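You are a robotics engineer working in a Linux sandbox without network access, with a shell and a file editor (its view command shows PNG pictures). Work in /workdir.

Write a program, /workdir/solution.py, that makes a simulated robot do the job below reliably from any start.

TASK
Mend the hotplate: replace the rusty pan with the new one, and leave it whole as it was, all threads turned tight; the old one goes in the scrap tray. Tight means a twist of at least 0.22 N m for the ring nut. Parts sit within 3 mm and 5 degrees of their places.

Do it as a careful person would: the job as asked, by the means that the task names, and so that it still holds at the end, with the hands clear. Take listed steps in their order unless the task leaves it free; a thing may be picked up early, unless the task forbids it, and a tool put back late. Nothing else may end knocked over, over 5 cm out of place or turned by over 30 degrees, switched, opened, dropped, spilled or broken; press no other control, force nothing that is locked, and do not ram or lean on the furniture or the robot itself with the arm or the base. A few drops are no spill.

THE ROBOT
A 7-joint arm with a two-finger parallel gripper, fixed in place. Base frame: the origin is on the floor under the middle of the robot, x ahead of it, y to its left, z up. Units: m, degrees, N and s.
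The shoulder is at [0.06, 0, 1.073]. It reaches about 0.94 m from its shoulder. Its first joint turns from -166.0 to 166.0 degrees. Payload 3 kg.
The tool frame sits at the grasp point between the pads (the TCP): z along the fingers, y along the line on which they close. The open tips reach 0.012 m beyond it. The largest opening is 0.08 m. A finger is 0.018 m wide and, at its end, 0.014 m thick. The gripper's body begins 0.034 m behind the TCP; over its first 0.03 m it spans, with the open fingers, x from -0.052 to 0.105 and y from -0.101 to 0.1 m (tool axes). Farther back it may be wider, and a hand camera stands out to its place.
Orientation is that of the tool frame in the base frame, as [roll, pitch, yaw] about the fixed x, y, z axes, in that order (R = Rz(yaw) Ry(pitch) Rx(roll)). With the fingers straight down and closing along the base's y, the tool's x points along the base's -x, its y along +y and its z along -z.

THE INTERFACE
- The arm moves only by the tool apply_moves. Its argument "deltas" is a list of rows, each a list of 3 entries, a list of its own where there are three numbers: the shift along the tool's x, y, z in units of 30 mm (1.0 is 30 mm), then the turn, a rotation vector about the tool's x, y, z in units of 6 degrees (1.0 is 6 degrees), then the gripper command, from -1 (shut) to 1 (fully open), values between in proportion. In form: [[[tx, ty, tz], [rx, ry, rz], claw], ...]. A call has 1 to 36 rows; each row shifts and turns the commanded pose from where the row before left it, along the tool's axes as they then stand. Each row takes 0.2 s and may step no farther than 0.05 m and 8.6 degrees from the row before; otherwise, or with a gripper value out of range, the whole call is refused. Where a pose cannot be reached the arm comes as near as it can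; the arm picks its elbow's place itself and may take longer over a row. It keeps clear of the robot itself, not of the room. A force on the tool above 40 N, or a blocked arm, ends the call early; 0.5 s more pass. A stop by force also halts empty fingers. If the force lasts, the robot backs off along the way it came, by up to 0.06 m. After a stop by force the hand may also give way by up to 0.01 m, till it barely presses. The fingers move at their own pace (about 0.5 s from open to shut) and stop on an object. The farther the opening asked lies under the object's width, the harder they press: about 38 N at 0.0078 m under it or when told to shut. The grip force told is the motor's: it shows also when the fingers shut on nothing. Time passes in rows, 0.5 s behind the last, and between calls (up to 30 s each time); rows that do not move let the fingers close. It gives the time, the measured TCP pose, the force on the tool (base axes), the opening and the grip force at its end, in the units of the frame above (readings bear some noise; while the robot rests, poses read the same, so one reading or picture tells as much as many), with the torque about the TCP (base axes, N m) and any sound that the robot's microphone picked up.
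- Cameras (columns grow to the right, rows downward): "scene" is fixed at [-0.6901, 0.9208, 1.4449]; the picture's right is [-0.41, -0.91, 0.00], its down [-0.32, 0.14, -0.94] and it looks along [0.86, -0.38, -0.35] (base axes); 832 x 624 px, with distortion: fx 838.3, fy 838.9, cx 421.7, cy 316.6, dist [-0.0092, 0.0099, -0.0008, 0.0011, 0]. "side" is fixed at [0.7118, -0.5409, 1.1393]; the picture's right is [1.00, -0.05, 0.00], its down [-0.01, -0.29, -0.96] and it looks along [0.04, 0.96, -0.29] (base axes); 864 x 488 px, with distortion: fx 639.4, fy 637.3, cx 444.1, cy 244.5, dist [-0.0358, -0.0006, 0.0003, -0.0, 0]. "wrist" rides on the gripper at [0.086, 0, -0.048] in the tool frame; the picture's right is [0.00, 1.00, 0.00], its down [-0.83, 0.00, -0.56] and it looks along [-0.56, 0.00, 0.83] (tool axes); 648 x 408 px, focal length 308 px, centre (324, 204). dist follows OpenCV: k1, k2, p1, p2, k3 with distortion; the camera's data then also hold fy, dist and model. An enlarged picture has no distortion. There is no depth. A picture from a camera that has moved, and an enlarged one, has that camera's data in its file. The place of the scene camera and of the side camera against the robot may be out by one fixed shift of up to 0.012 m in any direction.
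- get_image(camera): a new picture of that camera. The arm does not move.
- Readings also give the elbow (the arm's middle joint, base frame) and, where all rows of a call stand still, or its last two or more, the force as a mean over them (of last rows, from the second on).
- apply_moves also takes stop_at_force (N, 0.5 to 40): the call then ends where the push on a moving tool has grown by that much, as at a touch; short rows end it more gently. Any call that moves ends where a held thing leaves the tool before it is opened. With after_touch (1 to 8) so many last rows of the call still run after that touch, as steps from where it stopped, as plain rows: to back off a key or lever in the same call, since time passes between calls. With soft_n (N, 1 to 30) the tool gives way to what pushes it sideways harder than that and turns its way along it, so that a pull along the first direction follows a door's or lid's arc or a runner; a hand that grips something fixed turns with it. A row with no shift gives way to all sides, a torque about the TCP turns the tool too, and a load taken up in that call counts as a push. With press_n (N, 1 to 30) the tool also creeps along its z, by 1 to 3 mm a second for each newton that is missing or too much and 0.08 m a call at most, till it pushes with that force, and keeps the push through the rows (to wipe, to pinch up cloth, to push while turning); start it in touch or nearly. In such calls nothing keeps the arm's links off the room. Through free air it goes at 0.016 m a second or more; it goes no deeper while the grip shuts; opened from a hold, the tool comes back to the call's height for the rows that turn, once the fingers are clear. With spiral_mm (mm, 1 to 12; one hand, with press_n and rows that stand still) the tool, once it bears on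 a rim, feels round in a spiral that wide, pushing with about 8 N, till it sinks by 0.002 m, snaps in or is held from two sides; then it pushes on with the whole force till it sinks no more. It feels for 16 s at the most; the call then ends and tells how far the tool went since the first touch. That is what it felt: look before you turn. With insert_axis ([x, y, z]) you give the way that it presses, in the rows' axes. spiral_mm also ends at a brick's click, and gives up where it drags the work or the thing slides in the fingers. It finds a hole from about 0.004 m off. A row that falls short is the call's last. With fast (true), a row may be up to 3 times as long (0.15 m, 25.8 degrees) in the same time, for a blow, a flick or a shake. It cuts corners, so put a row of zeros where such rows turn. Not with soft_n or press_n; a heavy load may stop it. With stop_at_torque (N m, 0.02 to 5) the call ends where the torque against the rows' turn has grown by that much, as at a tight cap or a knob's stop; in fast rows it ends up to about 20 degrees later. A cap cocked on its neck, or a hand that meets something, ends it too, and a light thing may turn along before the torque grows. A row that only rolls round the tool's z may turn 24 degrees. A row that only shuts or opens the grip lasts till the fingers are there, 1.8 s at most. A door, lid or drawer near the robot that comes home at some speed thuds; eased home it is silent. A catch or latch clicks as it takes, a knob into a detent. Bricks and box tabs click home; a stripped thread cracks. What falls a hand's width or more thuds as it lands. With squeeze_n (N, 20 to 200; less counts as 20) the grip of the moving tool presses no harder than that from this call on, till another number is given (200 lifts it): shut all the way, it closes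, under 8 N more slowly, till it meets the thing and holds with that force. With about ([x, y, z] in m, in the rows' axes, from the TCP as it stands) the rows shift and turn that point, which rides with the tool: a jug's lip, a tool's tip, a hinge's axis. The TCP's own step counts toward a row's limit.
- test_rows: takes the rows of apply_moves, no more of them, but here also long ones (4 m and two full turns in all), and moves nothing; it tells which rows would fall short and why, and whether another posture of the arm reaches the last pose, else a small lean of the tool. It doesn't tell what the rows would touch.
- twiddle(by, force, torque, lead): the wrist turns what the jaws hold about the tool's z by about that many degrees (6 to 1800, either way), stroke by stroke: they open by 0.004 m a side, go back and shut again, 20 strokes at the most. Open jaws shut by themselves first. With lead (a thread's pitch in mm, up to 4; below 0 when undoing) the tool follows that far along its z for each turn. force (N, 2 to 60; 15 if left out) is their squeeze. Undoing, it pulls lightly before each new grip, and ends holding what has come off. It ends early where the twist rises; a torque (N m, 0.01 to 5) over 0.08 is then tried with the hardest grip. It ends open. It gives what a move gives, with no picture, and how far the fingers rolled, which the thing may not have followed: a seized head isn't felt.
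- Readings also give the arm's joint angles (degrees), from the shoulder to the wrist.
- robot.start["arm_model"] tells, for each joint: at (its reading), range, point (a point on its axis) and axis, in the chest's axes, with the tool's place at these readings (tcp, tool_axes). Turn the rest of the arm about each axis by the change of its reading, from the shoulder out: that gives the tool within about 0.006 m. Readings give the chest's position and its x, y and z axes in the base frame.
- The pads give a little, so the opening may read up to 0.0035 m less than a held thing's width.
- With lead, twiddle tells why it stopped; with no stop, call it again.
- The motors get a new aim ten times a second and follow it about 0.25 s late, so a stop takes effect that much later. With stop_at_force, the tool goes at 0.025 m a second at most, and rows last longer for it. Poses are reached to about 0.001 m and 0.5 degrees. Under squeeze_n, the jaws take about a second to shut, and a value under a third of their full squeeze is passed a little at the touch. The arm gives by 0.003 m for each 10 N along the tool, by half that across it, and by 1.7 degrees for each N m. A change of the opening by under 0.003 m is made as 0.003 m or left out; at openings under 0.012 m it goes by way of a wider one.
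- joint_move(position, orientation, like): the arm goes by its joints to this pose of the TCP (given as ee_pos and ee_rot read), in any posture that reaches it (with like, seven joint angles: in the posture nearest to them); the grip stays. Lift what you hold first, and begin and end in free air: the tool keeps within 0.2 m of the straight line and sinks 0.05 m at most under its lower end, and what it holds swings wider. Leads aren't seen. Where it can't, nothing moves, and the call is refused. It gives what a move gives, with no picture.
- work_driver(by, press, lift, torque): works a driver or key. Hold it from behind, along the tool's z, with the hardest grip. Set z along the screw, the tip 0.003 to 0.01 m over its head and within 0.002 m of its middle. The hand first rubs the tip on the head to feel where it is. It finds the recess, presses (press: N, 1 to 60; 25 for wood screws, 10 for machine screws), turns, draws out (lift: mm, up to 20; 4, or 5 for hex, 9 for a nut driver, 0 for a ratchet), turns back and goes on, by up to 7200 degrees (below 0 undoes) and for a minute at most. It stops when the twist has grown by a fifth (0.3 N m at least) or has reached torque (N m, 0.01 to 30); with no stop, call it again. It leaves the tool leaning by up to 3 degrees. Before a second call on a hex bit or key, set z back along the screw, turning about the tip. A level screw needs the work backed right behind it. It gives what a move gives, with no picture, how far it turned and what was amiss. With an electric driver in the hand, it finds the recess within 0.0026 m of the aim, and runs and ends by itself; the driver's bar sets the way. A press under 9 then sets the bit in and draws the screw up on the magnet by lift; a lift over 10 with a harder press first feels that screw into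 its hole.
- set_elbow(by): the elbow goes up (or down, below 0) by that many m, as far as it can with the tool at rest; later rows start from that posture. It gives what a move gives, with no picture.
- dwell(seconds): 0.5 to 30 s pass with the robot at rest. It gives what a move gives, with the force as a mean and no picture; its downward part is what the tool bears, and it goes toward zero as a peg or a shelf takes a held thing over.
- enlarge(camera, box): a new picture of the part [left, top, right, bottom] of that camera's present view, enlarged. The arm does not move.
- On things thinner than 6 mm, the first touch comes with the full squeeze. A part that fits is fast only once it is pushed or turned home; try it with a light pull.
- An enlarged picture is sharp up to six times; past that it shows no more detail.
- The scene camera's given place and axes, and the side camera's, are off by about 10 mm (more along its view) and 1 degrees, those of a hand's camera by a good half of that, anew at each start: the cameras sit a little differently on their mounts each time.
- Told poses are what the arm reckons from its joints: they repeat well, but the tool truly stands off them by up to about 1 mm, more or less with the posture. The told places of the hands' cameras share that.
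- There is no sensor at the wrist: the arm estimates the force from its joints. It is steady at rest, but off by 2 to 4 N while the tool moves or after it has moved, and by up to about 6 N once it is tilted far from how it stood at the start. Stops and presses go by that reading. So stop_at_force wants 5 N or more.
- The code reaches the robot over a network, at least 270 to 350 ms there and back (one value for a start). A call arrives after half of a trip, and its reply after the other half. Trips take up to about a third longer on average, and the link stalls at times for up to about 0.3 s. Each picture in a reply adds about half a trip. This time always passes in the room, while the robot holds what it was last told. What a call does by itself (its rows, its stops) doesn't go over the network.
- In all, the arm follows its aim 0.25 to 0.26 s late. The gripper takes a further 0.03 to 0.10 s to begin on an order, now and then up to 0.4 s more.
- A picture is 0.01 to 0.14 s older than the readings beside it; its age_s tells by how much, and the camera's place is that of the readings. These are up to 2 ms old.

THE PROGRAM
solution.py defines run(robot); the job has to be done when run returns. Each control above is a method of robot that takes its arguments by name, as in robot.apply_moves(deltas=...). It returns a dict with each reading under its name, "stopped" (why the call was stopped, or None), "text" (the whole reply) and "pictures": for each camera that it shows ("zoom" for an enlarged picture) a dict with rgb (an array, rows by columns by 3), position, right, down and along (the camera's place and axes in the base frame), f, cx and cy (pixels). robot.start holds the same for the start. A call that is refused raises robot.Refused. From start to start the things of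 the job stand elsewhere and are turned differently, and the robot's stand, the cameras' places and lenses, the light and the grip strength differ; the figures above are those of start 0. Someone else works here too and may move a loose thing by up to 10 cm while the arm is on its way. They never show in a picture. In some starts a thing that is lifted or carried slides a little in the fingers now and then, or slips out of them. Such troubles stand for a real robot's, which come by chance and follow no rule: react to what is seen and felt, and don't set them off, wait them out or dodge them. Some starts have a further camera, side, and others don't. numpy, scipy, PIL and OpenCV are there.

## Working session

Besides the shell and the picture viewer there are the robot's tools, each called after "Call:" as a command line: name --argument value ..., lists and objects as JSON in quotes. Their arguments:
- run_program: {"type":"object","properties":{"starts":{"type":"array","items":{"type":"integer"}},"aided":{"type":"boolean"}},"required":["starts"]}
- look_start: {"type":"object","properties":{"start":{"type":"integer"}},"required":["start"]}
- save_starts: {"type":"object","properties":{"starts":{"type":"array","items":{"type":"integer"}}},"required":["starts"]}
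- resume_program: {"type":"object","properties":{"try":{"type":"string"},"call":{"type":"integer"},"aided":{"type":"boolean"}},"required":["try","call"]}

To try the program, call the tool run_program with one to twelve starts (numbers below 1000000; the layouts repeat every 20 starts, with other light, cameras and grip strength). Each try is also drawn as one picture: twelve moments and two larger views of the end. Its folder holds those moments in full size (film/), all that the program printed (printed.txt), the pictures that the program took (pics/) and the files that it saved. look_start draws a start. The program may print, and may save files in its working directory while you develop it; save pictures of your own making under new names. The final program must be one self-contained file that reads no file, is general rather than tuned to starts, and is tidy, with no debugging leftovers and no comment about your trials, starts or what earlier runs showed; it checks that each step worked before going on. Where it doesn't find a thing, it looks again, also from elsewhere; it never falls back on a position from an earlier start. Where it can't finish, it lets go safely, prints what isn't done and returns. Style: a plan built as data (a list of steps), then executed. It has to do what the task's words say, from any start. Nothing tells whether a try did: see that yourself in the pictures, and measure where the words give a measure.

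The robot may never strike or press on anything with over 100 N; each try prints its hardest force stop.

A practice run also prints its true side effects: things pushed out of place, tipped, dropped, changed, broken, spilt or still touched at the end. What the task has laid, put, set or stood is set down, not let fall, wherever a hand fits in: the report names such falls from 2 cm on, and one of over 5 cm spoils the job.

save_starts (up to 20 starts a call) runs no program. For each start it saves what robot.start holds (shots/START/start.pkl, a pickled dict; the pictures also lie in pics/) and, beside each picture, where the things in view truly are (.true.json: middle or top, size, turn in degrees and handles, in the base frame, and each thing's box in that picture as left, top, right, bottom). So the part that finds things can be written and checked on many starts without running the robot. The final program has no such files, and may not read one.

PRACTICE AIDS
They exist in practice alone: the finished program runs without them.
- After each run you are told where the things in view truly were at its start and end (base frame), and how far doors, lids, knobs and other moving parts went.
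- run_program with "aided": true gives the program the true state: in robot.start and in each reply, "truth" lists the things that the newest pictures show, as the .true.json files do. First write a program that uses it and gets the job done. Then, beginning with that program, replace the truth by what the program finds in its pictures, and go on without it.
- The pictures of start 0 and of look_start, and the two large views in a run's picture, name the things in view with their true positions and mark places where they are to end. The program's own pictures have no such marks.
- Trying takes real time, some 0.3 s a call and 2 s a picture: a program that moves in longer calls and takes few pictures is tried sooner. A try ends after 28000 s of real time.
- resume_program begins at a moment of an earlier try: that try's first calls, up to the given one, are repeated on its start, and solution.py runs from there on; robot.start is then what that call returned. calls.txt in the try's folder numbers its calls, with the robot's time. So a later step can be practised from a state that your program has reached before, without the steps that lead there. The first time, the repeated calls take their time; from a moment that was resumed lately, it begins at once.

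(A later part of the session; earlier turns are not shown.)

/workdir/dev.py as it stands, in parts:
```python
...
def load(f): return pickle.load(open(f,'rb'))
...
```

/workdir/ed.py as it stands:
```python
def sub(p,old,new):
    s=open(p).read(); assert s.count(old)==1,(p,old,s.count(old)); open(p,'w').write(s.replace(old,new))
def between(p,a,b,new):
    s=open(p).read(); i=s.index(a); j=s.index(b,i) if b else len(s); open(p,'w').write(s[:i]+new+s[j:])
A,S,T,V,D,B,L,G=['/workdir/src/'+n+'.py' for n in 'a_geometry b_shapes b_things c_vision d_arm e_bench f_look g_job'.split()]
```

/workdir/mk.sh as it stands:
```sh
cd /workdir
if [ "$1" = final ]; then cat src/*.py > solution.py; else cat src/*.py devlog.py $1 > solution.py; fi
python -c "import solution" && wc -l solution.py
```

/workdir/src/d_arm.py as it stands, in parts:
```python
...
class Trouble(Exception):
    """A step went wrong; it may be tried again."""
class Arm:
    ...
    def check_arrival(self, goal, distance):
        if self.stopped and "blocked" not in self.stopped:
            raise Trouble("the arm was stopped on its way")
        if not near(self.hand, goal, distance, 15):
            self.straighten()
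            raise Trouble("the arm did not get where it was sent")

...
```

```bash
cd /workdir; ls runs/073_start1002 | head -20; grep -n -i "twiddle" runs/073_start1002/calls.txt runs/073_start1003/calls.txt runs/073_start1007/calls.txt runs/073_start1006/calls.txt runs/073_start1001/calls.txt | cut -c1-260; python - <<'EOF'
from dev import *
d=load(sorted(glob.glob('runs/072_start374/v0*.pkl'))[-12]); print(d['truth'].get('ring nut'))
EOF
cat nutd.py | head -40; grep -h "twiddle [0-9]" runs/07[012]*/log.txt | cut -c1-140
```

```text
calls.txt
film
film.png
pics
printed.txt
solution.py
runs/073_start1002/calls.txt:321:321 743.6 s twiddle
runs/073_start1002/calls.txt:322:322 780.7 s twiddle
runs/073_start1002/calls.txt:323:323 792.6 s twiddle
runs/073_start1003/calls.txt:306:306 714.7 s twiddle
runs/073_start1003/calls.txt:307:307 750.1 s twiddle
runs/073_start1003/calls.txt:308:308 761.8 s twiddle
runs/073_start1007/calls.txt:304:304 722.9 s twiddle
runs/073_start1007/calls.txt:305:305 761.4 s twiddle
runs/073_start1007/calls.txt:306:306 767.9 s twiddle
runs/073_start1007/calls.txt:307:307 782.7 s twiddle
runs/073_start1007/calls.txt:308:308 796.8 s twiddle
runs/073_start1006/calls.txt:383:383 866.7 s twiddle
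runs/073_start1006/calls.txt:384:384 905.0 s twiddle
runs/073_start1006/calls.txt:385:385 917.3 s twiddle
runs/073_start1001/calls.txt:310:310 725.6 s twiddle
runs/073_start1001/calls.txt:311:311 793.2 s twiddle
runs/073_start1001/calls.txt:312:312 805.5 s twiddle
{'name': 'ring nut', 'centre': [0.73, 0.378, 0.821], 'size': [0.037, 0.037, 0.016], 'yaw': 149.0, 'tilt': 0, 'foot_top_z': [0.813, 0.829]}
import pickle,glob,sys,re
for r in sorted(sum((glob.glob('runs/%s*'%a) for a in sys.argv[1:]),[])):
    seq=[]
    for f in sorted(glob.glob(r+'/v*.pkl')):
        d=pickle.load(open(f,'rb')); t=d['truth'].get('ring nut')
        if t: seq.append((t['yaw'],t['centre'][2],d['tight'],d['held']))
    k=[i for i,s in enumerate(seq) if s[2]]
    if not k: continue
    a=seq[k[0]-1]; b=seq[k[0]]; h=[s for s in seq[:k[0]] if s[3]=='ring nut'][-1]
    tw=[(l.split()[2],'T' if 'torque' in l else '-') for l in open(r+'/log.txt') if l.split()[1]=='twiddle']
    ff=[l.split()[-1] for l in open(r+'/log.txt') if 'taken gap' in l][1]
    print(r[5:],'held',h[0],'on',a[:2],'end',b[:2],'delta',(b[0]-a[0]+180)%360-180,'grip',ff,' '.join(x[:-2]+y for x,y in tw))
 712.0   twiddle 720.0 None [0.07, -0.13, 0.05] [0.6573, 0.3424, 0.8297]
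 749.9   twiddle 379.0 the twist at the wrist rose to the torque asked for [0.16, -0.06, 0.01] [0.6566, 0.3417, 0.8282]
 757.4   twiddle 45.0 None [0.18, -0.05, 0.06] [0.6571, 0.3409, 0.8283]
 771.2   twiddle 19.0 the twist at the wrist rose to the torque asked for [0.04, -0.02, 0.04] [0.6571, 0.3419, 0.8286]
 688.5   twiddle 720.0 None [0.04, -0.35, 0.09] [0.6557, 0.3435, 0.8289]
 726.2   twiddle 380.0 the twist at the wrist rose to the torque asked for [0.0, -0.07, -0.08] [0.6561, 0.3437, 0.8267]
 733.2   twiddle 45.0 None [0.05, -0.23, 0.14] [0.6557, 0.3437, 0.8264]
 740.7   twiddle 45.0 None [0.13, -0.15, -0.08] [0.6557, 0.3438, 0.8269]
 753.0   twiddle 1.0 the twist at the wrist rose to the torque asked for [0.12, -0.28, 0.03] [0.6556, 0.3438, 0.8269]
 709.4   twiddle 720.0 None [0.07, 0.14, -0.08] [0.6265, 0.3758, 0.8282]
 745.7   twiddle 364.0 the twist at the wrist rose to the torque asked for [-0.02, 0.05, 0.16] [0.627, 0.3762, 0.8273]
 757.4   twiddle 0.0 the twist at the wrist rose to the torque asked for [0.19, -0.17, -0.01] [0.6269, 0.3762, 0.8273]
 768.3   twiddle 720.0 None [0.14, -0.04, 0.21] [0.656, 0.3436, 0.8296]
 805.2   twiddle 380.0 the twist at the wrist rose to the torque asked for [0.16, 0.18, 0.12] [0.6557, 0.3431, 0.8282]
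 816.9   twiddle 0.0 the twist at the wrist rose to the torque asked for [0.29, 0.06, 0.16] [0.6556, 0.343, 0.8281]
 767.1   twiddle 720.0 None [0.04, -0.23, 0.06] [0.6553, 0.3438, 0.8282]
 806.7   twiddle 402.0 the twist at the wrist rose to the torque asked for [0.22, -0.04, -0.12] [0.6562, 0.3444, 0.826]
 819.4   twiddle 1.0 the twist at the wrist rose to the torque asked for [0.13, -0.22, -0.14] [0.6562, 0.3445, 0.8261]
 712.4   twiddle 720.0 None [-0.13, -0.02, 0.02] [0.6262, 0.3756, 0.8291]
 748.3   twiddle 365.0 the twist at the wrist rose to the torque asked for [0.03, -0.14, -0.01] [0.6264, 0.3757, 0.8275]
 760.2   twiddle 6.0 the twist at the wrist rose to the torque asked for [0.04, 0.17, -0.01] [0.6263, 0.3757, 0.8271]
 748.9   twiddle 720.0 None [0.14, -0.13, -0.01] [0.6244, 0.4249, 0.8302]
 785.1   twiddle 370.0 the twist at the wrist rose to the torque asked for [0.3, -0.19, -0.14] [0.6249, 0.4243, 0.829]
 797.9   twiddle 0.0 the twist at the wrist rose to the torque asked for [0.23, -0.44, -0.08] [0.6251, 0.4247, 0.829]
 713.2   twiddle 720.0 None [-0.09, -0.01, -0.09] [0.7292, 0.3772, 0.8279]
 750.3   twiddle 361.0 the twist at the wrist rose to the torque asked for [-0.23, -0.03, -0.3] [0.729, 0.377, 0.8258]
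 757.1   twiddle 45.0 None [-0.17, -0.01, 0.0] [0.7294, 0.3775, 0.8259]
 770.1   twiddle 15.0 the twist at the wrist rose to the torque asked for [-0.3, -0.01, -0.05] [0.729, 0.3775, 0.8259]
 693.5   twiddle 720.0 None [-0.14, 0.15, -0.22] [0.5848, 0.4128, 0.8303]
 730.7   twiddle 380.0 the twist at the wrist rose to the torque asked for [0.01, 0.25, -0.21] [0.5845, 0.413, 0.8298]
 737.0   twiddle 45.0 None [-0.05, 0.26, -0.22] [0.5838, 0.4127, 0.8301]
 743.6   twiddle 45.0 None [-0.12, 0.15, -0.16] [0.5843, 0.4123, 0.8302]
 755.6   twiddle 1.0 the twist at the wrist rose to the torque asked for [-0.13, 0.17, -0.09] [0.5847, 0.4123, 0.8302]
 729.0   twiddle 720.0 None [0.01, 0.03, 0.16] [0.6596, 0.3224, 0.8314]
 766.7   twiddle 365.0 the twist at the wrist rose to the torque asked for [0.07, 0.37, -0.17] [0.6602, 0.3223, 0.8307]
 778.8   twiddle 0.0 the twist at the wrist rose to the torque asked for [-0.11, 0.04, 0.12] [0.6601, 0.3219, 0.8307]
```

View /workdir/runs/073_start1006/film.png

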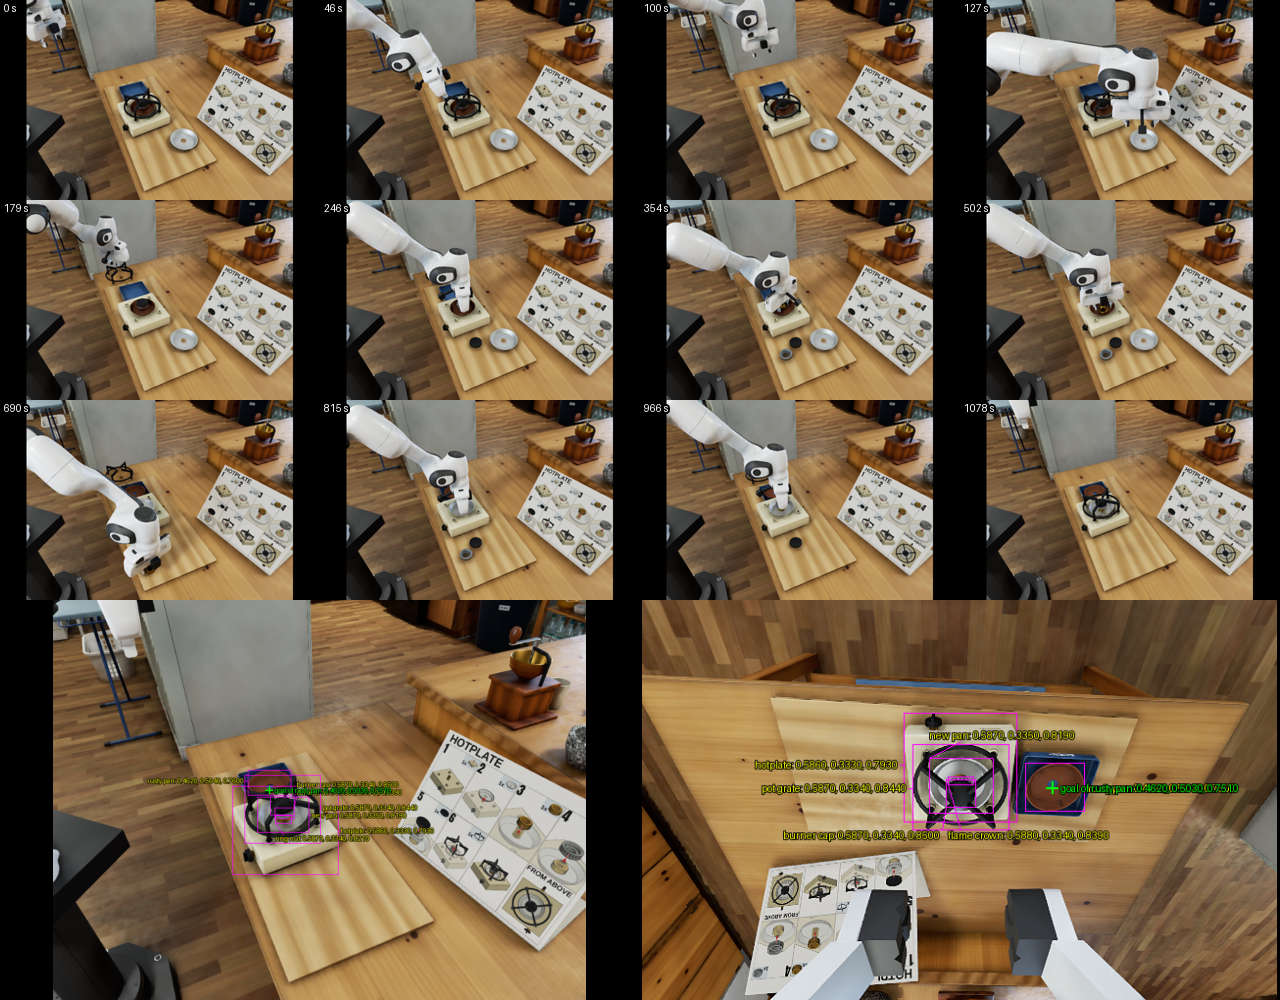

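```bash
cd /workdir; python nutd.py 069 070 071 072
```

```text
069_start276 held 3.0 on (4.0, 0.825) end (-18.0, 0.821) delta -22.0 grip 39.7 720- 480T 1T
069_start350 held 5.0 on (5.0, 0.825) end (-18.0, 0.821) delta -23.0 grip 33.1 720- 365T 0T
069_start361 held 180.0 on (180.0, 0.826) end (158.0, 0.821) delta -22.0 grip 36.0 720- 364T 0T
069_start362 held 1.0 on (2.0, 0.825) end (-19.0, 0.821) delta -21.0 grip 38.8 720- 375T 45- 11T
069_start363 held -27.0 on (-27.0, 0.825) end (-52.0, 0.821) delta -25.0 grip 33.1 720- 364T 1T
069_start364 held -179.0 on (-179.0, 0.825) end (160.0, 0.821) delta -21.0 grip 35.5 720- 380T 1T
069_start366 held 3.0 on (3.0, 0.825) end (-20.0, 0.821) delta -23.0 grip 36.5 720- 365T 45- 15T
069_start367 held 14.0 on (14.0, 0.825) end (-5.0, 0.821) delta -19.0 grip 35.9 720- 446T 0T
069_start368 held -5.0 on (-5.0, 0.825) end (-26.0, 0.821) delta -21.0 grip 43.0 720- 365T 0T
069_start369 held 5.0 on (6.0, 0.825) end (-18.0, 0.821) delta -24.0 grip 31.6 720- 371T 1T
069_start372 held 23.0 on (23.0, 0.825) end (0.0, 0.821) delta -23.0 grip 30.2 720- 395T 0T
070_start365 held -3.0 on (-3.0, 0.825) end (-24.0, 0.821) delta -21.0 grip 45.1 720- 379T 45- 19T
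070_start385 held -3.0 on (-3.0, 0.825) end (-24.0, 0.821) delta -21.0 grip 40.8 720- 380T 45- 45- 1T
070_start390 held 6.0 on (6.0, 0.825) end (-15.0, 0.821) delta -21.0 grip 26.7 720- 364T 0T
070_start405 held -3.0 on (-3.0, 0.825) end (-27.0, 0.821) delta -24.0 grip 30.7 720- 380T 0T
071_start385 held 101.0 on (102.0, 0.825) end (84.0, 0.821) delta -18.0 grip 41.0 720- 402T 1T
071_start390 held 6.0 on (6.0, 0.825) end (-18.0, 0.821) delta -24.0 grip 27.2 720- 365T 6T
072_start373 held 2.0 on (2.0, 0.825) end (-21.0, 0.821) delta -23.0 grip 36.7 720- 370T 0T
072_start374 held 173.0 on (173.0, 0.825) end (149.0, 0.821) delta -24.0 grip 34.4 720- 361T 45- 15T
072_start375 held -59.0 on (-59.0, 0.825) end (-82.0, 0.821) delta -23.0 grip 28.2 720- 380T 45- 45- 1T
072_start376 held 2.0 on (2.0, 0.825) end (-19.0, 0.821) delta -21.0 grip 36.1 720- 365T 0T
```

```bash
cd /workdir; python - <<'EOF'
from ed import *
sub(D,'''        if self.stopped and "blocked" not in self.stopped:
            raise Trouble("the arm was stopped on its way")
''','''        if self.stopped and "left the tool" in self.stopped:
            raise Trouble("the load slipped out on the way")
        if self.stopped and "blocked" not in self.stopped:
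            raise Trouble("the arm was stopped on its way")
''')
EOF
./mk.sh
```

```text
1742 solution.py
```

Call:
run_program --starts '[1006,377,378,379,380,381,382,383,384,386,392,394]' --aided true

```text
start 1006: the program ran to its end; ended at 1695 s after 727 calls; force stops 0; side effects: hob cover on the floor; picture: runs/074_start1006/film.png
truly, at the start (base frame, m): hotplate middle [0.591, 0.336, 0.793], turned -42.0 degrees; new pan middle [0.828, 0.26, 0.756], turned -82.0 degrees; flame crown middle [0.592, 0.337, 0.839], turned -42.0 degrees; burner cap middle [0.592, 0.337, 0.85], turned -42.0 degrees; pot grate middle [0.592, 0.337, 0.844], turned -42.0 degrees; ring nut middle [0.592, 0.337, 0.821], turned -42.0 degrees; rusty pan middle [0.592, 0.337, 0.819], turned -42.0 degrees; scrap tray top [0.462, 0.503, 0.751], turned -46.0 degrees
truly, at the end (base frame, m): hotplate middle [0.59, 0.336, 0.793], turned -43.0 degrees; new pan middle [0.763, 0.251, 0.756], turned -40.0 degrees; flame crown middle [0.694, 0.125, 0.757], turned 20.0 degrees; burner cap middle [0.543, -0.066, 0.008], turned -34.0 degrees; pot grate middle [0.276, 0.656, 0.769], turned 45.0 degrees; ring nut middle [0.741, 0.067, 0.755], turned -45.0 degrees; rusty pan middle [0.463, 0.505, 0.76], turned 10.0 degrees; scrap tray top [0.461, 0.504, 0.751], turned -46.0 degrees
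Trouble: the load slipped out on the way.
Trouble: the fingers met something on their way to the burner cap.
Trouble: the fingers met something on their way to the burner cap.
Trouble: the burner cap slipped out.
Trouble: the load slipped out on the way.
Trouble: the burner cap is nowhere to be seen.
Trouble: the burner cap is nowhere to be seen.
Trouble: the burner cap is nowhere to be seen.
Trouble: the hand has no room to take the burner cap.
Trouble: the hand has no room to take the burner cap.
Trouble: the hand has no room to take the burner cap.
Trouble: the hand has no room to take the burner cap.
Trouble: the hand has no room to take the burner cap.
Trouble: the hand has no room to take the burner cap.
Trouble: the hand has no room to take the burner cap.
Trouble: the hand has no room to take the burner cap.
Not done: take off the burner cap; take off the flame crown; undo the ring nut; put the rusty pan in the scrap tray; fit the new pan; put the ring nut on its thread; tighten the ring nut; fit the flame crown; fit the burner cap; fit the pot grate.

start 377: the program ran to its end; ended at 945 s after 398 calls; force stops 0; side effects: none; picture: runs/074_start377/film.png
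truly, at the start (base frame, m): hotplate middle [0.695, 0.394, 0.793], turned -44.0 degrees; new pan middle [0.79, 0.193, 0.756], turned -77.0 degrees; flame crown middle [0.696, 0.395, 0.839], turned -44.0 degrees; burner cap middle [0.696, 0.395, 0.85], turned -44.0 degrees; pot grate middle [0.696, 0.395, 0.844], turned -44.0 degrees; ring nut middle [0.696, 0.395, 0.821], turned -44.0 degrees; rusty pan middle [0.696, 0.395, 0.819], turned -44.0 degrees; scrap tray top [0.506, 0.515, 0.751], turned -43.0 degrees
truly, at the end (base frame, m): hotplate middle [0.694, 0.393, 0.793], turned -43.0 degrees; new pan middle [0.694, 0.394, 0.819], turned -16.0 degrees; flame crown middle [0.695, 0.394, 0.839], turned -43.0 degrees; burner cap middle [0.695, 0.395, 0.85], turned -43.0 degrees; pot grate middle [0.695, 0.394, 0.844], turned -42.0 degrees; ring nut middle [0.695, 0.394, 0.821], turned 156.0 degrees; rusty pan middle [0.505, 0.514, 0.76], turned 2.0 degrees; scrap tray top [0.506, 0.515, 0.751], turned -43.0 degrees
The hotplate is mended.

start 378: the program ran to its end; ended at 914 s after 382 calls; force stops 0; side effects: none; picture: runs/074_start378/film.png
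truly, at the start (base frame, m): hotplate middle [0.652, 0.402, 0.793], turned -45.0 degrees; new pan middle [0.743, 0.229, 0.756], turned -48.0 degrees; flame crown middle [0.653, 0.403, 0.839], turned -45.0 degrees; burner cap middle [0.653, 0.403, 0.85], turned -45.0 degrees; pot grate middle [0.653, 0.403, 0.844], turned -45.0 degrees; ring nut middle [0.653, 0.403, 0.821], turned -45.0 degrees; rusty pan middle [0.653, 0.403, 0.819], turned -45.0 degrees; scrap tray top [0.459, 0.532, 0.751], turned -48.0 degrees
truly, at the end (base frame, m): hotplate middle [0.65, 0.401, 0.793], turned -45.0 degrees; new pan middle [0.65, 0.403, 0.819], turned -34.0 degrees; flame crown middle [0.651, 0.403, 0.839], turned -45.0 degrees; burner cap middle [0.651, 0.403, 0.85], turned -45.0 degrees; pot grate middle [0.65, 0.402, 0.844], turned -45.0 degrees; ring nut middle [0.65, 0.402, 0.821], turned -24.0 degrees; rusty pan middle [0.459, 0.532, 0.76], turned -4.0 degrees; scrap tray top [0.459, 0.532, 0.751], turned -48.0 degrees
The hotplate is mended.

start 379: the program ran to its end; ended at 984 s after 423 calls; force stops 0; side effects: none; picture: runs/074_start379/film.png
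truly, at the start (base frame, m): hotplate middle [0.446, 0.41, 0.793], turned -42.0 degrees; new pan middle [0.581, 0.275, 0.756], turned 131.0 degrees; flame crown middle [0.446, 0.411, 0.839], turned -42.0 degrees; burner cap middle [0.446, 0.411, 0.85], turned -42.0 degrees; pot grate middle [0.446, 0.411, 0.844], turned -42.0 degrees; ring nut middle [0.446, 0.411, 0.821], turned -42.0 degrees; rusty pan middle [0.446, 0.411, 0.819], turned -42.0 degrees; scrap tray top [0.326, 0.589, 0.751], turned -44.0 degrees
truly, at the end (base frame, m): hotplate middle [0.444, 0.409, 0.793], turned -42.0 degrees; new pan middle [0.445, 0.41, 0.819], turned 40.0 degrees; flame crown middle [0.446, 0.41, 0.839], turned -43.0 degrees; burner cap middle [0.446, 0.41, 0.85], turned -43.0 degrees; pot grate middle [0.445, 0.41, 0.844], turned -43.0 degrees; ring nut middle [0.445, 0.41, 0.821], turned -64.0 degrees; rusty pan middle [0.324, 0.59, 0.76], turned -10.0 degrees; scrap tray top [0.326, 0.589, 0.751], turned -44.0 degrees
Trouble: the ring nut did not come up with the fingers.
The hotplate is mended.

start 380: the program ran to its end; ended at 923 s after 394 calls; force stops 0; side effects: none; picture: runs/074_start380/film.png
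truly, at the start (base frame, m): hotplate middle [0.669, 0.31, 0.793], turned -49.0 degrees; new pan middle [0.817, 0.157, 0.756], turned -93.0 degrees; flame crown middle [0.67, 0.311, 0.839], turned -49.0 degrees; burner cap middle [0.67, 0.311, 0.85], turned -49.0 degrees; pot grate middle [0.67, 0.311, 0.844], turned -49.0 degrees; ring nut middle [0.67, 0.311, 0.821], turned -49.0 degrees; rusty pan middle [0.67, 0.311, 0.819], turned -49.0 degrees; scrap tray top [0.562, 0.497, 0.751], turned -48.0 degrees
truly, at the end (base frame, m): hotplate middle [0.667, 0.31, 0.793], turned -49.0 degrees; new pan middle [0.668, 0.311, 0.819], turned 165.0 degrees; flame crown middle [0.669, 0.311, 0.839], turned -49.0 degrees; burner cap middle [0.668, 0.31, 0.85], turned -49.0 degrees; pot grate middle [0.668, 0.31, 0.844], turned -49.0 degrees; ring nut middle [0.668, 0.31, 0.821], turned -27.0 degrees; rusty pan middle [0.562, 0.499, 0.76], turned 9.0 degrees; scrap tray top [0.562, 0.498, 0.751], turned -48.0 degrees
The hotplate is mended.

start 381: the program ran to its end; ended at 987 s after 433 calls; force stops 0; side effects: none; picture: runs/074_start381/film.png
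truly, at the start (base frame, m): hotplate middle [0.536, 0.332, 0.793], turned -45.0 degrees; new pan middle [0.604, 0.136, 0.756], turned 141.0 degrees; flame crown middle [0.537, 0.332, 0.839], turned -45.0 degrees; burner cap middle [0.537, 0.332, 0.85], turned -45.0 degrees; pot grate middle [0.537, 0.332, 0.844], turned -45.0 degrees; ring nut middle [0.537, 0.332, 0.821], turned -45.0 degrees; rusty pan middle [0.537, 0.332, 0.819], turned -45.0 degrees; scrap tray top [0.352, 0.464, 0.751], turned -45.0 degrees
truly, at the end (base frame, m): hotplate middle [0.534, 0.332, 0.793], turned -45.0 degrees; new pan middle [0.534, 0.333, 0.819], turned -144.0 degrees; flame crown middle [0.534, 0.333, 0.839], turned -31.0 degrees; burner cap middle [0.533, 0.333, 0.85], turned -36.0 degrees; pot grate middle [0.534, 0.333, 0.844], turned -44.0 degrees; ring nut middle [0.534, 0.332, 0.821], turned -24.0 degrees; rusty pan middle [0.351, 0.467, 0.76], turned -91.0 degrees; scrap tray top [0.352, 0.464, 0.751], turned -45.0 degrees
Trouble: the load slipped out on the way.
The hotplate is mended.

start 382: the program ran to its end; ended at 938 s after 398 calls; force stops 0; side effects: none; picture: runs/074_start382/film.png
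truly, at the start (base frame, m): hotplate middle [0.569, 0.302, 0.793], turned -43.0 degrees; new pan middle [0.706, 0.136, 0.756], turned -43.0 degrees; flame crown middle [0.57, 0.303, 0.839], turned -43.0 degrees; burner cap middle [0.57, 0.303, 0.85], turned -43.0 degrees; pot grate middle [0.57, 0.303, 0.844], turned -43.0 degrees; ring nut middle [0.57, 0.303, 0.821], turned -43.0 degrees; rusty pan middle [0.57, 0.303, 0.819], turned -43.0 degrees; scrap tray top [0.427, 0.464, 0.751], turned -46.0 degrees; maple pastry board middle [0.587, 0.313, 0.741], turned -46.0 degrees; scrap tray middle [0.427, 0.464, 0.759], turned -46.0 degrees
truly, at the end (base frame, m): hotplate middle [0.569, 0.301, 0.793], turned -43.0 degrees; new pan middle [0.569, 0.302, 0.819], turned -137.0 degrees; flame crown middle [0.569, 0.301, 0.839], turned -44.0 degrees; burner cap middle [0.569, 0.301, 0.85], turned -43.0 degrees; pot grate middle [0.57, 0.302, 0.844], turned -43.0 degrees; ring nut middle [0.57, 0.302, 0.821], turned -22.0 degrees; rusty pan middle [0.426, 0.465, 0.76], turned -74.0 degrees; scrap tray top [0.427, 0.464, 0.751], turned -46.0 degrees
The hotplate is mended.

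start 383: the program ran to its end; ended at 946 s after 401 calls; force stops 0; side effects: none; picture: runs/074_start383/film.png
truly, at the start (base frame, m): hotplate middle [0.503, 0.362, 0.793], turned -52.0 degrees; new pan middle [0.675, 0.257, 0.756], turned -44.0 degrees; flame crown middle [0.504, 0.362, 0.839], turned -52.0 degrees; burner cap middle [0.504, 0.362, 0.85], turned -52.0 degrees; pot grate middle [0.504, 0.362, 0.844], turned -52.0 degrees; ring nut middle [0.504, 0.362, 0.821], turned -52.0 degrees; rusty pan middle [0.504, 0.362, 0.819], turned -52.0 degrees; scrap tray top [0.374, 0.542, 0.751], turned -44.0 degrees; maple pastry board middle [0.538, 0.396, 0.741], turned -44.0 degrees; scrap tray middle [0.374, 0.542, 0.759], turned -44.0 degrees
truly, at the end (base frame, m): hotplate middle [0.502, 0.361, 0.793], turned -52.0 degrees; new pan middle [0.503, 0.362, 0.819], turned -56.0 degrees; flame crown middle [0.502, 0.361, 0.839], turned -52.0 degrees; burner cap middle [0.503, 0.362, 0.85], turned -52.0 degrees; pot grate middle [0.502, 0.362, 0.844], turned -51.0 degrees; ring nut middle [0.502, 0.362, 0.821], turned -60.0 degrees; rusty pan middle [0.373, 0.544, 0.76], turned -4.0 degrees; scrap tray top [0.374, 0.543, 0.751], turned -44.0 degrees
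The hotplate is mended.

start 384: the program ran to its end; ended at 1007 s after 431 calls; force stops 0; side effects: none; picture: runs/074_start384/film.png
truly, at the start (base frame, m): hotplate middle [0.631, 0.349, 0.793], turned -43.0 degrees; new pan middle [0.814, 0.233, 0.756], turned -39.0 degrees; flame crown middle [0.632, 0.35, 0.839], turned -43.0 degrees; burner cap middle [0.632, 0.35, 0.85], turned -43.0 degrees; pot grate middle [0.632, 0.35, 0.844], turned -43.0 degrees; ring nut middle [0.632, 0.35, 0.821], turned -43.0 degrees; rusty pan middle [0.632, 0.35, 0.819], turned -43.0 degrees; scrap tray top [0.439, 0.454, 0.751], turned -44.0 degrees; maple pastry board middle [0.605, 0.309, 0.741], turned -44.0 degrees
truly, at the end (base frame, m): hotplate middle [0.631, 0.349, 0.793], turned -43.0 degrees; new pan middle [0.631, 0.349, 0.819], turned 8.0 degrees; flame crown middle [0.632, 0.35, 0.839], turned -39.0 degrees; burner cap middle [0.632, 0.35, 0.85], turned -37.0 degrees; pot grate middle [0.632, 0.349, 0.844], turned -43.0 degrees; ring nut middle [0.631, 0.349, 0.821], turned 161.0 degrees; rusty pan middle [0.439, 0.455, 0.76], turned 15.0 degrees; scrap tray top [0.44, 0.454, 0.751], turned -44.0 degrees
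Trouble: the flame crown did not come up with the fingers.
The hotplate is mended.

start 386: the program ran to its end; ended at 944 s after 404 calls; force stops 0; side effects: none; picture: runs/074_start386/film.png
truly, at the start (base frame, m): hotplate middle [0.591, 0.336, 0.793], turned -42.0 degrees; new pan middle [0.828, 0.26, 0.756], turned -82.0 degrees; flame crown middle [0.592, 0.337, 0.839], turned -42.0 degrees; burner cap middle [0.592, 0.337, 0.85], turned -42.0 degrees; pot grate middle [0.592, 0.337, 0.844], turned -42.0 degrees; ring nut middle [0.592, 0.337, 0.821], turned -42.0 degrees; rusty pan middle [0.592, 0.337, 0.819], turned -42.0 degrees; scrap tray top [0.461, 0.503, 0.751], turned -46.0 degrees; maple pastry board middle [0.622, 0.352, 0.741], turned -46.0 degrees
truly, at the end (base frame, m): hotplate middle [0.59, 0.335, 0.793], turned -42.0 degrees; new pan middle [0.59, 0.336, 0.819], turned -28.0 degrees; flame crown middle [0.591, 0.337, 0.839], turned -42.0 degrees; burner cap middle [0.59, 0.336, 0.85], turned -42.0 degrees; pot grate middle [0.591, 0.337, 0.844], turned -42.0 degrees; ring nut middle [0.591, 0.336, 0.821], turned -22.0 degrees; rusty pan middle [0.462, 0.503, 0.76], turned 19.0 degrees; scrap tray top [0.461, 0.504, 0.751], turned -46.0 degrees
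The hotplate is mended.

start 392: the program ran to its end; ended at 1047 s after 470 calls; force stops 0; side effects: none; picture: runs/074_start392/film.png
truly, at the start (base frame, m): hotplate middle [0.722, 0.45, 0.793], turned -38.0 degrees; new pan middle [0.838, 0.27, 0.756], turned 122.0 degrees; flame crown middle [0.723, 0.451, 0.839], turned -38.0 degrees; burner cap middle [0.723, 0.451, 0.85], turned -38.0 degrees; pot grate middle [0.723, 0.451, 0.844], turned -38.0 degrees; ring nut middle [0.723, 0.451, 0.821], turned -38.0 degrees; rusty pan middle [0.723, 0.451, 0.819], turned -38.0 degrees; scrap tray top [0.543, 0.573, 0.751], turned -43.0 degrees
truly, at the end (base frame, m): hotplate middle [0.714, 0.447, 0.793], turned -39.0 degrees; new pan middle [0.714, 0.447, 0.819], turned -21.0 degrees; flame crown middle [0.715, 0.448, 0.839], turned -39.0 degrees; burner cap middle [0.715, 0.448, 0.85], turned -39.0 degrees; pot grate middle [0.716, 0.448, 0.844], turned -39.0 degrees; ring nut middle [0.715, 0.447, 0.821], turned -78.0 degrees; rusty pan middle [0.543, 0.573, 0.76], turned -14.0 degrees; scrap tray top [0.543, 0.574, 0.751], turned -43.0 degrees
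Trouble: the load slipped out on the way.
Trouble: the burner cap is not where it should be.
The hotplate is mended.

start 394: the program ran to its end; ended at 877 s after 381 calls; force stops 0; side effects: none; picture: runs/074_start394/film.png
truly, at the start (base frame, m): hotplate middle [0.73, 0.377, 0.793], turned -52.0 degrees; new pan middle [0.862, 0.22, 0.756], turned 58.0 degrees; flame crown middle [0.731, 0.378, 0.839], turned -52.0 degrees; burner cap middle [0.731, 0.378, 0.85], turned -52.0 degrees; pot grate middle [0.731, 0.378, 0.844], turned -52.0 degrees; ring nut middle [0.731, 0.378, 0.821], turned -52.0 degrees; rusty pan middle [0.731, 0.378, 0.819], turned -52.0 degrees; scrap tray top [0.551, 0.498, 0.751], turned -47.0 degrees; scrap tray middle [0.551, 0.498, 0.759], turned -47.0 degrees
truly, at the end (base frame, m): hotplate middle [0.731, 0.377, 0.793], turned -52.0 degrees; new pan middle [0.731, 0.377, 0.819], turned 102.0 degrees; flame crown middle [0.731, 0.378, 0.839], turned -52.0 degrees; burner cap middle [0.732, 0.378, 0.85], turned -52.0 degrees; pot grate middle [0.731, 0.378, 0.844], turned -52.0 degrees; ring nut middle [0.731, 0.378, 0.821], turned 152.0 degrees; rusty pan middle [0.552, 0.497, 0.76], turned 1.0 degrees; scrap tray top [0.552, 0.498, 0.751], turned -47.0 degrees
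The hotplate is mended.
```

```bash
cd /workdir; sed -n '/STEP.*set_aside burner cap/,$p' runs/074_start1006/log.txt | grep -v elbow | sed 's/  */ /g' | cut -c1-175 | head -120
```

```text
 183.5 STEP[81] set_aside burner cap
 191.6 v22 follow hotplate score 0.92 shown 0.66 at [591.7 338.1 778.4] tilt 0.0 ERR [ 0.7 2.1 -14.6]
 191.6 v22 follow burner cap score 0.94 shown 1.00 at [591.9 337.9 850.1] tilt 0.0 ERR [-0.1 0.9 0.1]
 196.8 gripped at tilt 0 roll 0 off [-0. 0.5 0.2]
 200.8 taken gap 54.5 force 42.2
 209.5 v23 held burner cap None score 0.96 shown 0.94 at [713. 201.6 789.5] tilt 0.3 ERR [-0. 1.6 -0.5] changed [ 0. 0. -0.4] 0.5
 209.5 lined up tilt 0 roll 118 droop 0.0
 215.1 let go, off [ 0.9 0.5 -0.2]
 220.4 v24 follow burner cap score 0.99 shown 1.00 at [713.5 202.3 754.4] tilt 0.0 ERR [-0.5 1.3 -0.6]
 229.3 v25 glance tray 0.97/1.00 hotplate 0.92/0.95 grate 0.96/1.00 cap 0.97/1.00 crown 0.97/0.91 nut 0.00/0.14 pan 0.95/0.83 pan 0.96/1.00
 229.3 STEP[107] set_aside flame crown
 237.3 v26 follow hotplate score 0.90 shown 0.78 at [591.5 338. 778.5] tilt 0.0 ERR [ 0.5 2. -14.5]
 237.3 v26 follow flame crown score 0.97 shown 0.91 at [591.5 337.6 839.2] tilt 0.0 ERR [-0.5 0.6 0.2]
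 242.6 gripped at tilt 0 roll 0 off [ 0.7 0.1 -0.3]
 246.5 taken gap 53.6 force 41.7
 257.3 v27 held flame crown None score 0.93 shown 0.94 at [694.9 127.3 791.3] tilt 0.3 ERR [-0.1 0.3 0.3] changed [-0.3 0. -0.5] 0.3
 257.3 lined up tilt 0 roll 79 droop 0.0
 263.1 let go, off [0.4 0.9 0.3]
 268.6 v28 follow flame crown score 0.92 shown 1.00 at [695.9 128.1 757. ] tilt 0.0 ERR [-0.1 1.1 0. ]
 277.3 v29 glance tray 0.97/1.00 hotplate 0.92/0.97 grate 0.95/1.00 cap 0.97/1.00 crown 0.94/1.00 nut 0.94/0.80 pan 0.91/0.88 pan 0.96/1.00
 277.3 STEP[134] set_aside ring nut
 284.6 v30 follow hotplate score 0.89 shown 0.67 at [591.7 337.7 778.5] tilt 0.0 ERR [ 0.7 1.7 -14.5]
 284.6 v30 follow ring nut score 0.96 shown 0.78 at [591.5 337.4 821.4] tilt 0.0 ERR [-0.5 0.4 0.4]
 289.8 gripped at tilt 0 roll -0 off [ 0.1 -0.1 -0.3]
 452.8 taken gap 36.5 force 42.5
 465.3 v31 held ring nut None score 0.93 shown 0.94 at [742.5 66.9 788.6] tilt 0.5 ERR [ 0.5 0.9 -0.4] changed [ 0.9 0.1 -1.8] 0.5
 465.3 lined up tilt 1 roll -20 droop 0.0
 471.1 let go, off [ 0.7 0.2 -0.2]
 476.5 v32 follow ring nut score 0.95 shown 1.00 at [741.7 68.1 754.7] tilt 0.0 ERR [ 0.7 1.1 -0.3]
 484.1 v33 glance tray 0.97/1.00 hotplate 0.92/0.99 grate 0.96/1.00 cap 0.97/1.00 crown 0.93/1.00 nut 0.95/1.00 pan 0.91/0.93 pan 0.96/1.00
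 484.1 STEP[212] scrap rusty pan
 495.8 v34 follow hotplate score 0.89 shown 0.72 at [589.8 338.2 778.1] tilt 0.0 ERR [ -0.2 2.2 -14.9]
 495.8 v34 follow rusty pan score 0.88 shown 0.92 at [589.9 338.1 818.3] tilt 0.0 ERR [-0.1 1.1 -0.7]
 500.9 gripped at tilt 31 roll -5 off [ 0. -0.3 0.8]
 504.4 taken gap 3.4 force 41.9
 514.4 v35 held rusty pan None score 0.92 shown 0.85 at [455. 505.1 833.8] tilt 17.7 ERR [-1. 1.1 -0.2] changed [ 0.5 -1.2 1.5] 3.8
 514.4 v35 follow scrap tray score 0.98 shown 0.50 at [460.3 504.1 759. ] tilt 0.0 ERR [-0.7 0.1 0. ]
 521.1 v36 held rusty pan None score 0.93 shown 0.85 at [457.6 503.4 824.4] tilt 12.3 ERR [-0.4 1.4 -0.6] changed [ 0. 0. -0.1] 0.1
 521.1 v36 follow scrap tray score 0.98 shown 0.49 at [460.4 504.2 759.2] tilt 0.0 ERR [-0.6 0.2 0.2]
 521.1 lined up tilt 22 roll 29 droop 22.2
 531.0 let go, off [1.9 1.3 1.5]
 537.0 v37 follow scrap tray score 0.98 shown 0.73 at [460.6 504.4 759. ] tilt 0.0 ERR [-0.4 0.4 -0. ]
 537.0 v37 follow rusty pan score 0.89 shown 1.00 at [461.9 505.7 759.8] tilt 0.0 ERR [-1.1 0.7 -0.2]
 544.9 v38 glance tray 0.97/1.00 hotplate 0.92/1.00 grate 0.96/1.00 cap 0.97/1.00 crown 0.93/1.00 nut 0.94/1.00 pan 0.91/1.00 pan 0.96/1.00
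 544.9 STEP[243] fit new pan
 553.9 v39 follow new pan score 0.99 shown 1.00 at [828.1 261.2 756.4] tilt 0.0 ERR [0.1 1.2 0.4]
 559.1 gripped at tilt 22 roll -27 off [ 0.5 0.9 -0.3]
 562.6 taken gap 2.1 force 42.3
 566.4 stop[254] apply_moves stopped in row 10: the held thing left the tool; the [ 0.4 -1.3 0.1] gap 0.0
 566.4 TROUBLE in line_up the load slipped out on the way
 567.7 v39 LOSE new pan
 588.7 slanted 0.92 at [774.8 224.9 764.5] tilt 9.9 ERR [-0.2 1.9 -0.5]
 588.7 v42 examine new pan True flat 0.69 at [774.8 224.9 764.5] tilt 9.9 ERR [-0.2 1.9 -0.5] cpu 3
 597.2 v43 glance tray 0.97/1.00 hotplate 0.92/1.00 grate 0.95/1.00 cap 0.93/0.84 crown 0.94/1.00 nut 0.93/1.00 pan 0.92/1.00 pan 0.95/1.00
 597.2 STEP[268] set_aside burner cap
 606.6 v44 follow burner cap score 0.97 shown 0.61 at [713.4 202.4 754.7] tilt 0.0 ERR [ 0.4 1.4 -0.3]
 614.6 v44 LOSE burner cap
 614.6 TROUBLE in close_in the fingers met something on their way to the burner cap
 635.8 v47 examine burner cap True flat 0.94 at [713.3 202.6 754.7] tilt 0.0 ERR [ 0.3 1.6 -0.3] cpu 1
 641.5 v48 glance tray 0.97/1.00 hotplate 0.92/1.00 grate 0.96/1.00 cap 0.95/0.84 crown 0.94/1.00 nut 0.93/1.00 pan 0.91/1.00 pan 0.96/1.00
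 641.5 STEP[291] set_aside burner cap
 650.6 v49 follow burner cap score 0.98 shown 0.62 at [713.5 202.4 754.7] tilt 0.0 ERR [ 0.5 1.4 -0.3]
 658.8 v49 LOSE burner cap
 658.8 TROUBLE in close_in the fingers met something on their way to the burner cap
 680.0 v52 examine burner cap True flat 0.94 at [713.2 202.3 754.7] tilt 0.0 ERR [ 0.2 1.3 -0.3] cpu 1
 687.5 v53 glance tray 0.98/1.00 hotplate 0.92/1.00 grate 0.96/1.00 cap 0.93/0.84 crown 0.93/1.00 nut 0.92/1.00 pan 0.91/1.00 pan 0.96/1.00
 687.5 STEP[315] set_aside burner cap
 697.6 v54 follow burner cap score 0.89 shown 0.78 at [713.3 202.2 754.8] tilt 0.0 ERR [ 0.3 1.2 -0.2]
 702.7 gripped at tilt 12 roll -62 off [ 0.4 -0.7 -0.3]
 710.9 taken gap 9.9 force 0.1
 719.6 v55 held burner cap None score 0.00 shown 0.86 at [798.7 110.3 790.9] tilt 0.1 ERR [ 7.7 26.3 15.9] changed [0. 0. 0.] 0.0
 719.6 lined up tilt 12 roll 52 droop 0.0
 722.2 TROUBLE in put the burner cap slipped out
 723.6 v55 LOSE burner cap
 741.9 slanted 0.47 at [760.9 -23.3 748.2] tilt 15.9 ERR [ 12.9 72.7 -147.8]
 741.9 v58 examine burner cap False flat 0.41 at [747.1 -23.6 754.9] tilt 0.0 ERR [ -0.9 72.4 -141.1] cpu 4
 761.4 slanted 0.36 at [889.6 119.3 760.5] tilt 81.3 ERR [ 32.6 73.3 -155.5]
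 761.4 v60 examine burner cap False flat 0.23 at [889.6 119.3 760.5] tilt 81.3 ERR [ 32.6 73.3 -155.5] cpu 3
 784.9 slanted 0.47 at [710. -27.3 756.6] tilt 39.8 ERR [ 17. 77.7 -139.4]
 784.9 v63 examine burner cap False flat 0.43 at [690.4 -35.3 742.8] tilt 0.0 ERR [ -2.6 69.7 -153.2] cpu 3
 799.0 stop[360] apply_moves stopped in row 4: the held thing left the tool; the [-0.8 0.4 0.8] gap 0.0
 799.0 heard thud
 799.0 TROUBLE in look the load slipped out on the way
 800.4 heard thud
 822.0 slanted 0.34 at [455.2 580.1 761.4] tilt 47.5 ERR [-87.8 646.1 753.4]
 822.0 v67 examine burner cap False flat 0.05 at [455.2 580.1 761.4] tilt 47.5 ERR [-87.8 646.1 753.4] cpu 3
 844.9 slanted 0.60 at [694.8 128.7 748.8] tilt 175.8 ERR [151.8 194.7 740.8]
 844.9 v69 examine burner cap False flat 0.00 at [694.8 128.7 748.8] tilt 175.8 ERR [151.8 194.7 740.8] cpu 2
 870.8 slanted 0.00 at [664.5 -44.1 742.7] tilt 43.1 ERR [121.5 21.9 734.7]
 870.8 v72 examine burner cap False flat 0.00 at [666.5 -37.2 742.9] tilt 0.0 ERR [123.5 28.8 734.9] cpu 1
 886.5 slanted 0.73 at [695.9 128.5 745.8] tilt 175.8 ERR [152.9 194.5 737.8]
 886.5 v74 examine burner cap False flat 0.25 at [695.9 128.5 745.8] tilt 175.8 ERR [152.9 194.5 737.8] cpu 2
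 907.8 slanted 0.00 at [929.4 -5.3 730.8] tilt 0.8 ERR [386.4 60.7 722.8]
 907.8 v77 examine burner cap False flat 0.00 at [937.8 3.1 742.9] tilt 0.0 ERR [394.8 69.1 734.9] cpu 2
 924.3 slanted 0.00 at [874.6 25. 731.9] tilt 0.7 ERR [331.6 91. 723.9]
 924.3 v79 examine burner cap False flat 0.00 at [875.9 35.9 742.9] tilt 0.0 ERR [332.9 101.9 734.9] cpu 2
 950.9 slanted 0.14 at [564.5 85.5 753.3] tilt 60.5 ERR [ 21.5 151.5 745.3]
 950.9 v82 examine burner cap False flat 0.00 at [564.5 85.5 753.3] tilt 60.5 ERR [ 21.5 151.5 745.3] cpu 2
 967.8 slanted 0.19 at [659.6 113.5 783.4] tilt 80.3 ERR [116.6 179.5 775.4]
 967.8 v84 examine burner cap False flat 0.00 at [662.5 118.6 783.2] tilt 99.6 ERR [119.5 184.6 775.2] cpu 2
 988.2 slanted 0.00 at [1042.1 125.6 730.1] tilt 0.7 ERR [499.1 191.6 722.1]
 988.2 v87 examine burner cap False flat 0.00 at [1053.4 135.2 742.9] tilt 0.0 ERR [510.4 201.2 734.9] cpu 2
1002.0 slanted 0.56 at [693.4 122.2 750.8] tilt 18.5 ERR [150.4 188.2 742.8]
1002.0 v89 examine burner cap False flat 0.00 at [692.5 123.8 755.8] tilt 161.4 ERR [149.5 189.8 747.8] cpu 2
1024.0 slanted 0.45 at [318.5 729.5 749.9] tilt 93.6 ERR [-224.5 795.5 741.9]
1024.0 v92 examine burner cap False flat 0.00 at [318.5 729.5 749.9] tilt 93.6 ERR [-224.5 795.5 741.9] cpu 2
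1048.8 slanted 0.14 at [687.4 128.2 747.6] tilt 1.7 ERR [144.4 194.2 739.6]
1048.8 v94 examine burner cap False flat 0.13 at [694.9 127.5 764.8] tilt 179.7 ERR [151.9 193.5 756.8] cpu 2
1048.8 TROUBLE in take_stock the burner cap is nowhere to be seen
1072.5 slanted 0.26 at [371. 487.3 761.9] tilt 38.9 ERR [-172. 553.3 753.9]
1072.5 v97 examine burner cap False flat 0.00 at [371. 487.3 761.9] tilt 38.9 ERR [-172. 553.3 753.9] cpu 2
1090.4 slanted 0.81 at [695. 128.4 750.6] tilt 174.7 ERR [152. 194.4 742.6]
1090.4 v99 examine burner cap False flat 0.15 at [695.2 129.5 749.4] tilt 5.3 ERR [152.2 195.5 741.4] cpu 2
1112.9 slanted 0.00 at [602.8 -13.1 731.4] tilt 2.0 ERR [ 59.8 52.9 723.4]
1112.9 v102 examine burner cap False flat 0.00 at [611.8 -5.5 754.9] tilt 0.0 ERR [ 68.8 60.5 746.9] cpu 1
1130.9 slanted 0.55 at [696.5 126.8 751. ] tilt 178.1 ERR [153.5 192.8 743. ]
1130.9 v104 examine burner cap False flat 0.31 at [696.4 126.3 756.5] tilt 1.6 ERR [153.4 192.3 748.5] cpu 2
1150.2 slanted 0.00 at [929.7 -6.3 731.1] tilt 0.5 ERR [386.7 59.7 723.1]
1150.2 v107 examine burner cap False flat 0.00 at [937.9 3.3 742.9] tilt 0.0 ERR [394.9 69.3 734.9] cpu 2
1166.6 slanted 0.00 at [850. -1. 730.7] tilt 0.6 ERR [307. 65. 722.7]
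```

```bash
cd /workdir; LIM=8 python odd.py 074_start3
```

```text
== 074_start377
== 074_start378
== 074_start379
 623.5 v43 LOSE ring nut
 627.6 TROUBLE in take the ring nut did not come up with the fingers
 648.7 v46 examine ring nut True flat 0.95 at [624.7 218.5 754.7] tilt 0.0 ERR [-0.3 0.5 -0.3] cpu 1
== 074_start380
== 074_start381
 148.4 stop[65] apply_moves stopped in row 13: the held thing left the tool; the [ 0.7 -1.7 0.9] gap 0.0
 148.4 TROUBLE in line_up the load slipped out on the way
 149.7 v18 LOSE pot grate
 171.0 slanted 0.91 at [563.7 279.3 832.8] tilt 10.7 ERR [ 0.7 -0.7 -1.2]
 171.0 v21 examine pot grate True flat 0.58 at [563.7 279.3 832.8] tilt 10.7 ERR [ 0.7 -0.7 -1.2] cpu 20
 202.5 slanted 0.92 at [563.1 279.3 834. ] tilt 11.0 ERR [ 0.1 -0.7 0. ]
== 074_start382
 822.4 stop[336] apply_moves stopped in row 2: it sank and bears again, or is hel [1.2 1.9 0.2] gap 0.0535
== 074_start383
== 074_start384
 825.8 stop[337] apply_moves stopped in row 2: the held thing left the tool; the [-1.8 -0.3 1.3] gap 0.0
 825.8 v55 LOSE flame crown
 830.2 TROUBLE in take the flame crown did not come up with the fingers
 849.8 v58 examine flame crown True flat 0.92 at [639.6 121. 757.3] tilt 0.0 ERR [ 0.6 -0. 0.3] cpu 1
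== 074_start386
== 074_start392
 569.8 stop[261] apply_moves stopped in row 11: the held thing left the tool; the [0. 0.8 0.5] gap 0.0
 569.8 TROUBLE in line_up the load slipped out on the way
 571.2 v42 LOSE new pan
 728.8 stop[348] apply_moves stopped in row 2: it sank and bears again, or is hel [ 1.6 -1.6 2.5] gap 0.0363
 734.1 v59 follow ring nut score 0.96 shown 0.71 at [725. 450.1 822. ] tilt 0.0 ERR [ 2. -0.9 -3. ]
 749.3 v61 follow ring nut score 0.96 shown 0.71 at [725.2 449.9 822.2] tilt 0.0 ERR [ 2.2 -1.1 -2.8]
 920.8 slanted 0.00 at [819.1 134. 745.8] tilt 0.2 ERR [ 12.1 -114. -9.2]
 920.8 v68 LOSE burner cap
== 074_start394
```

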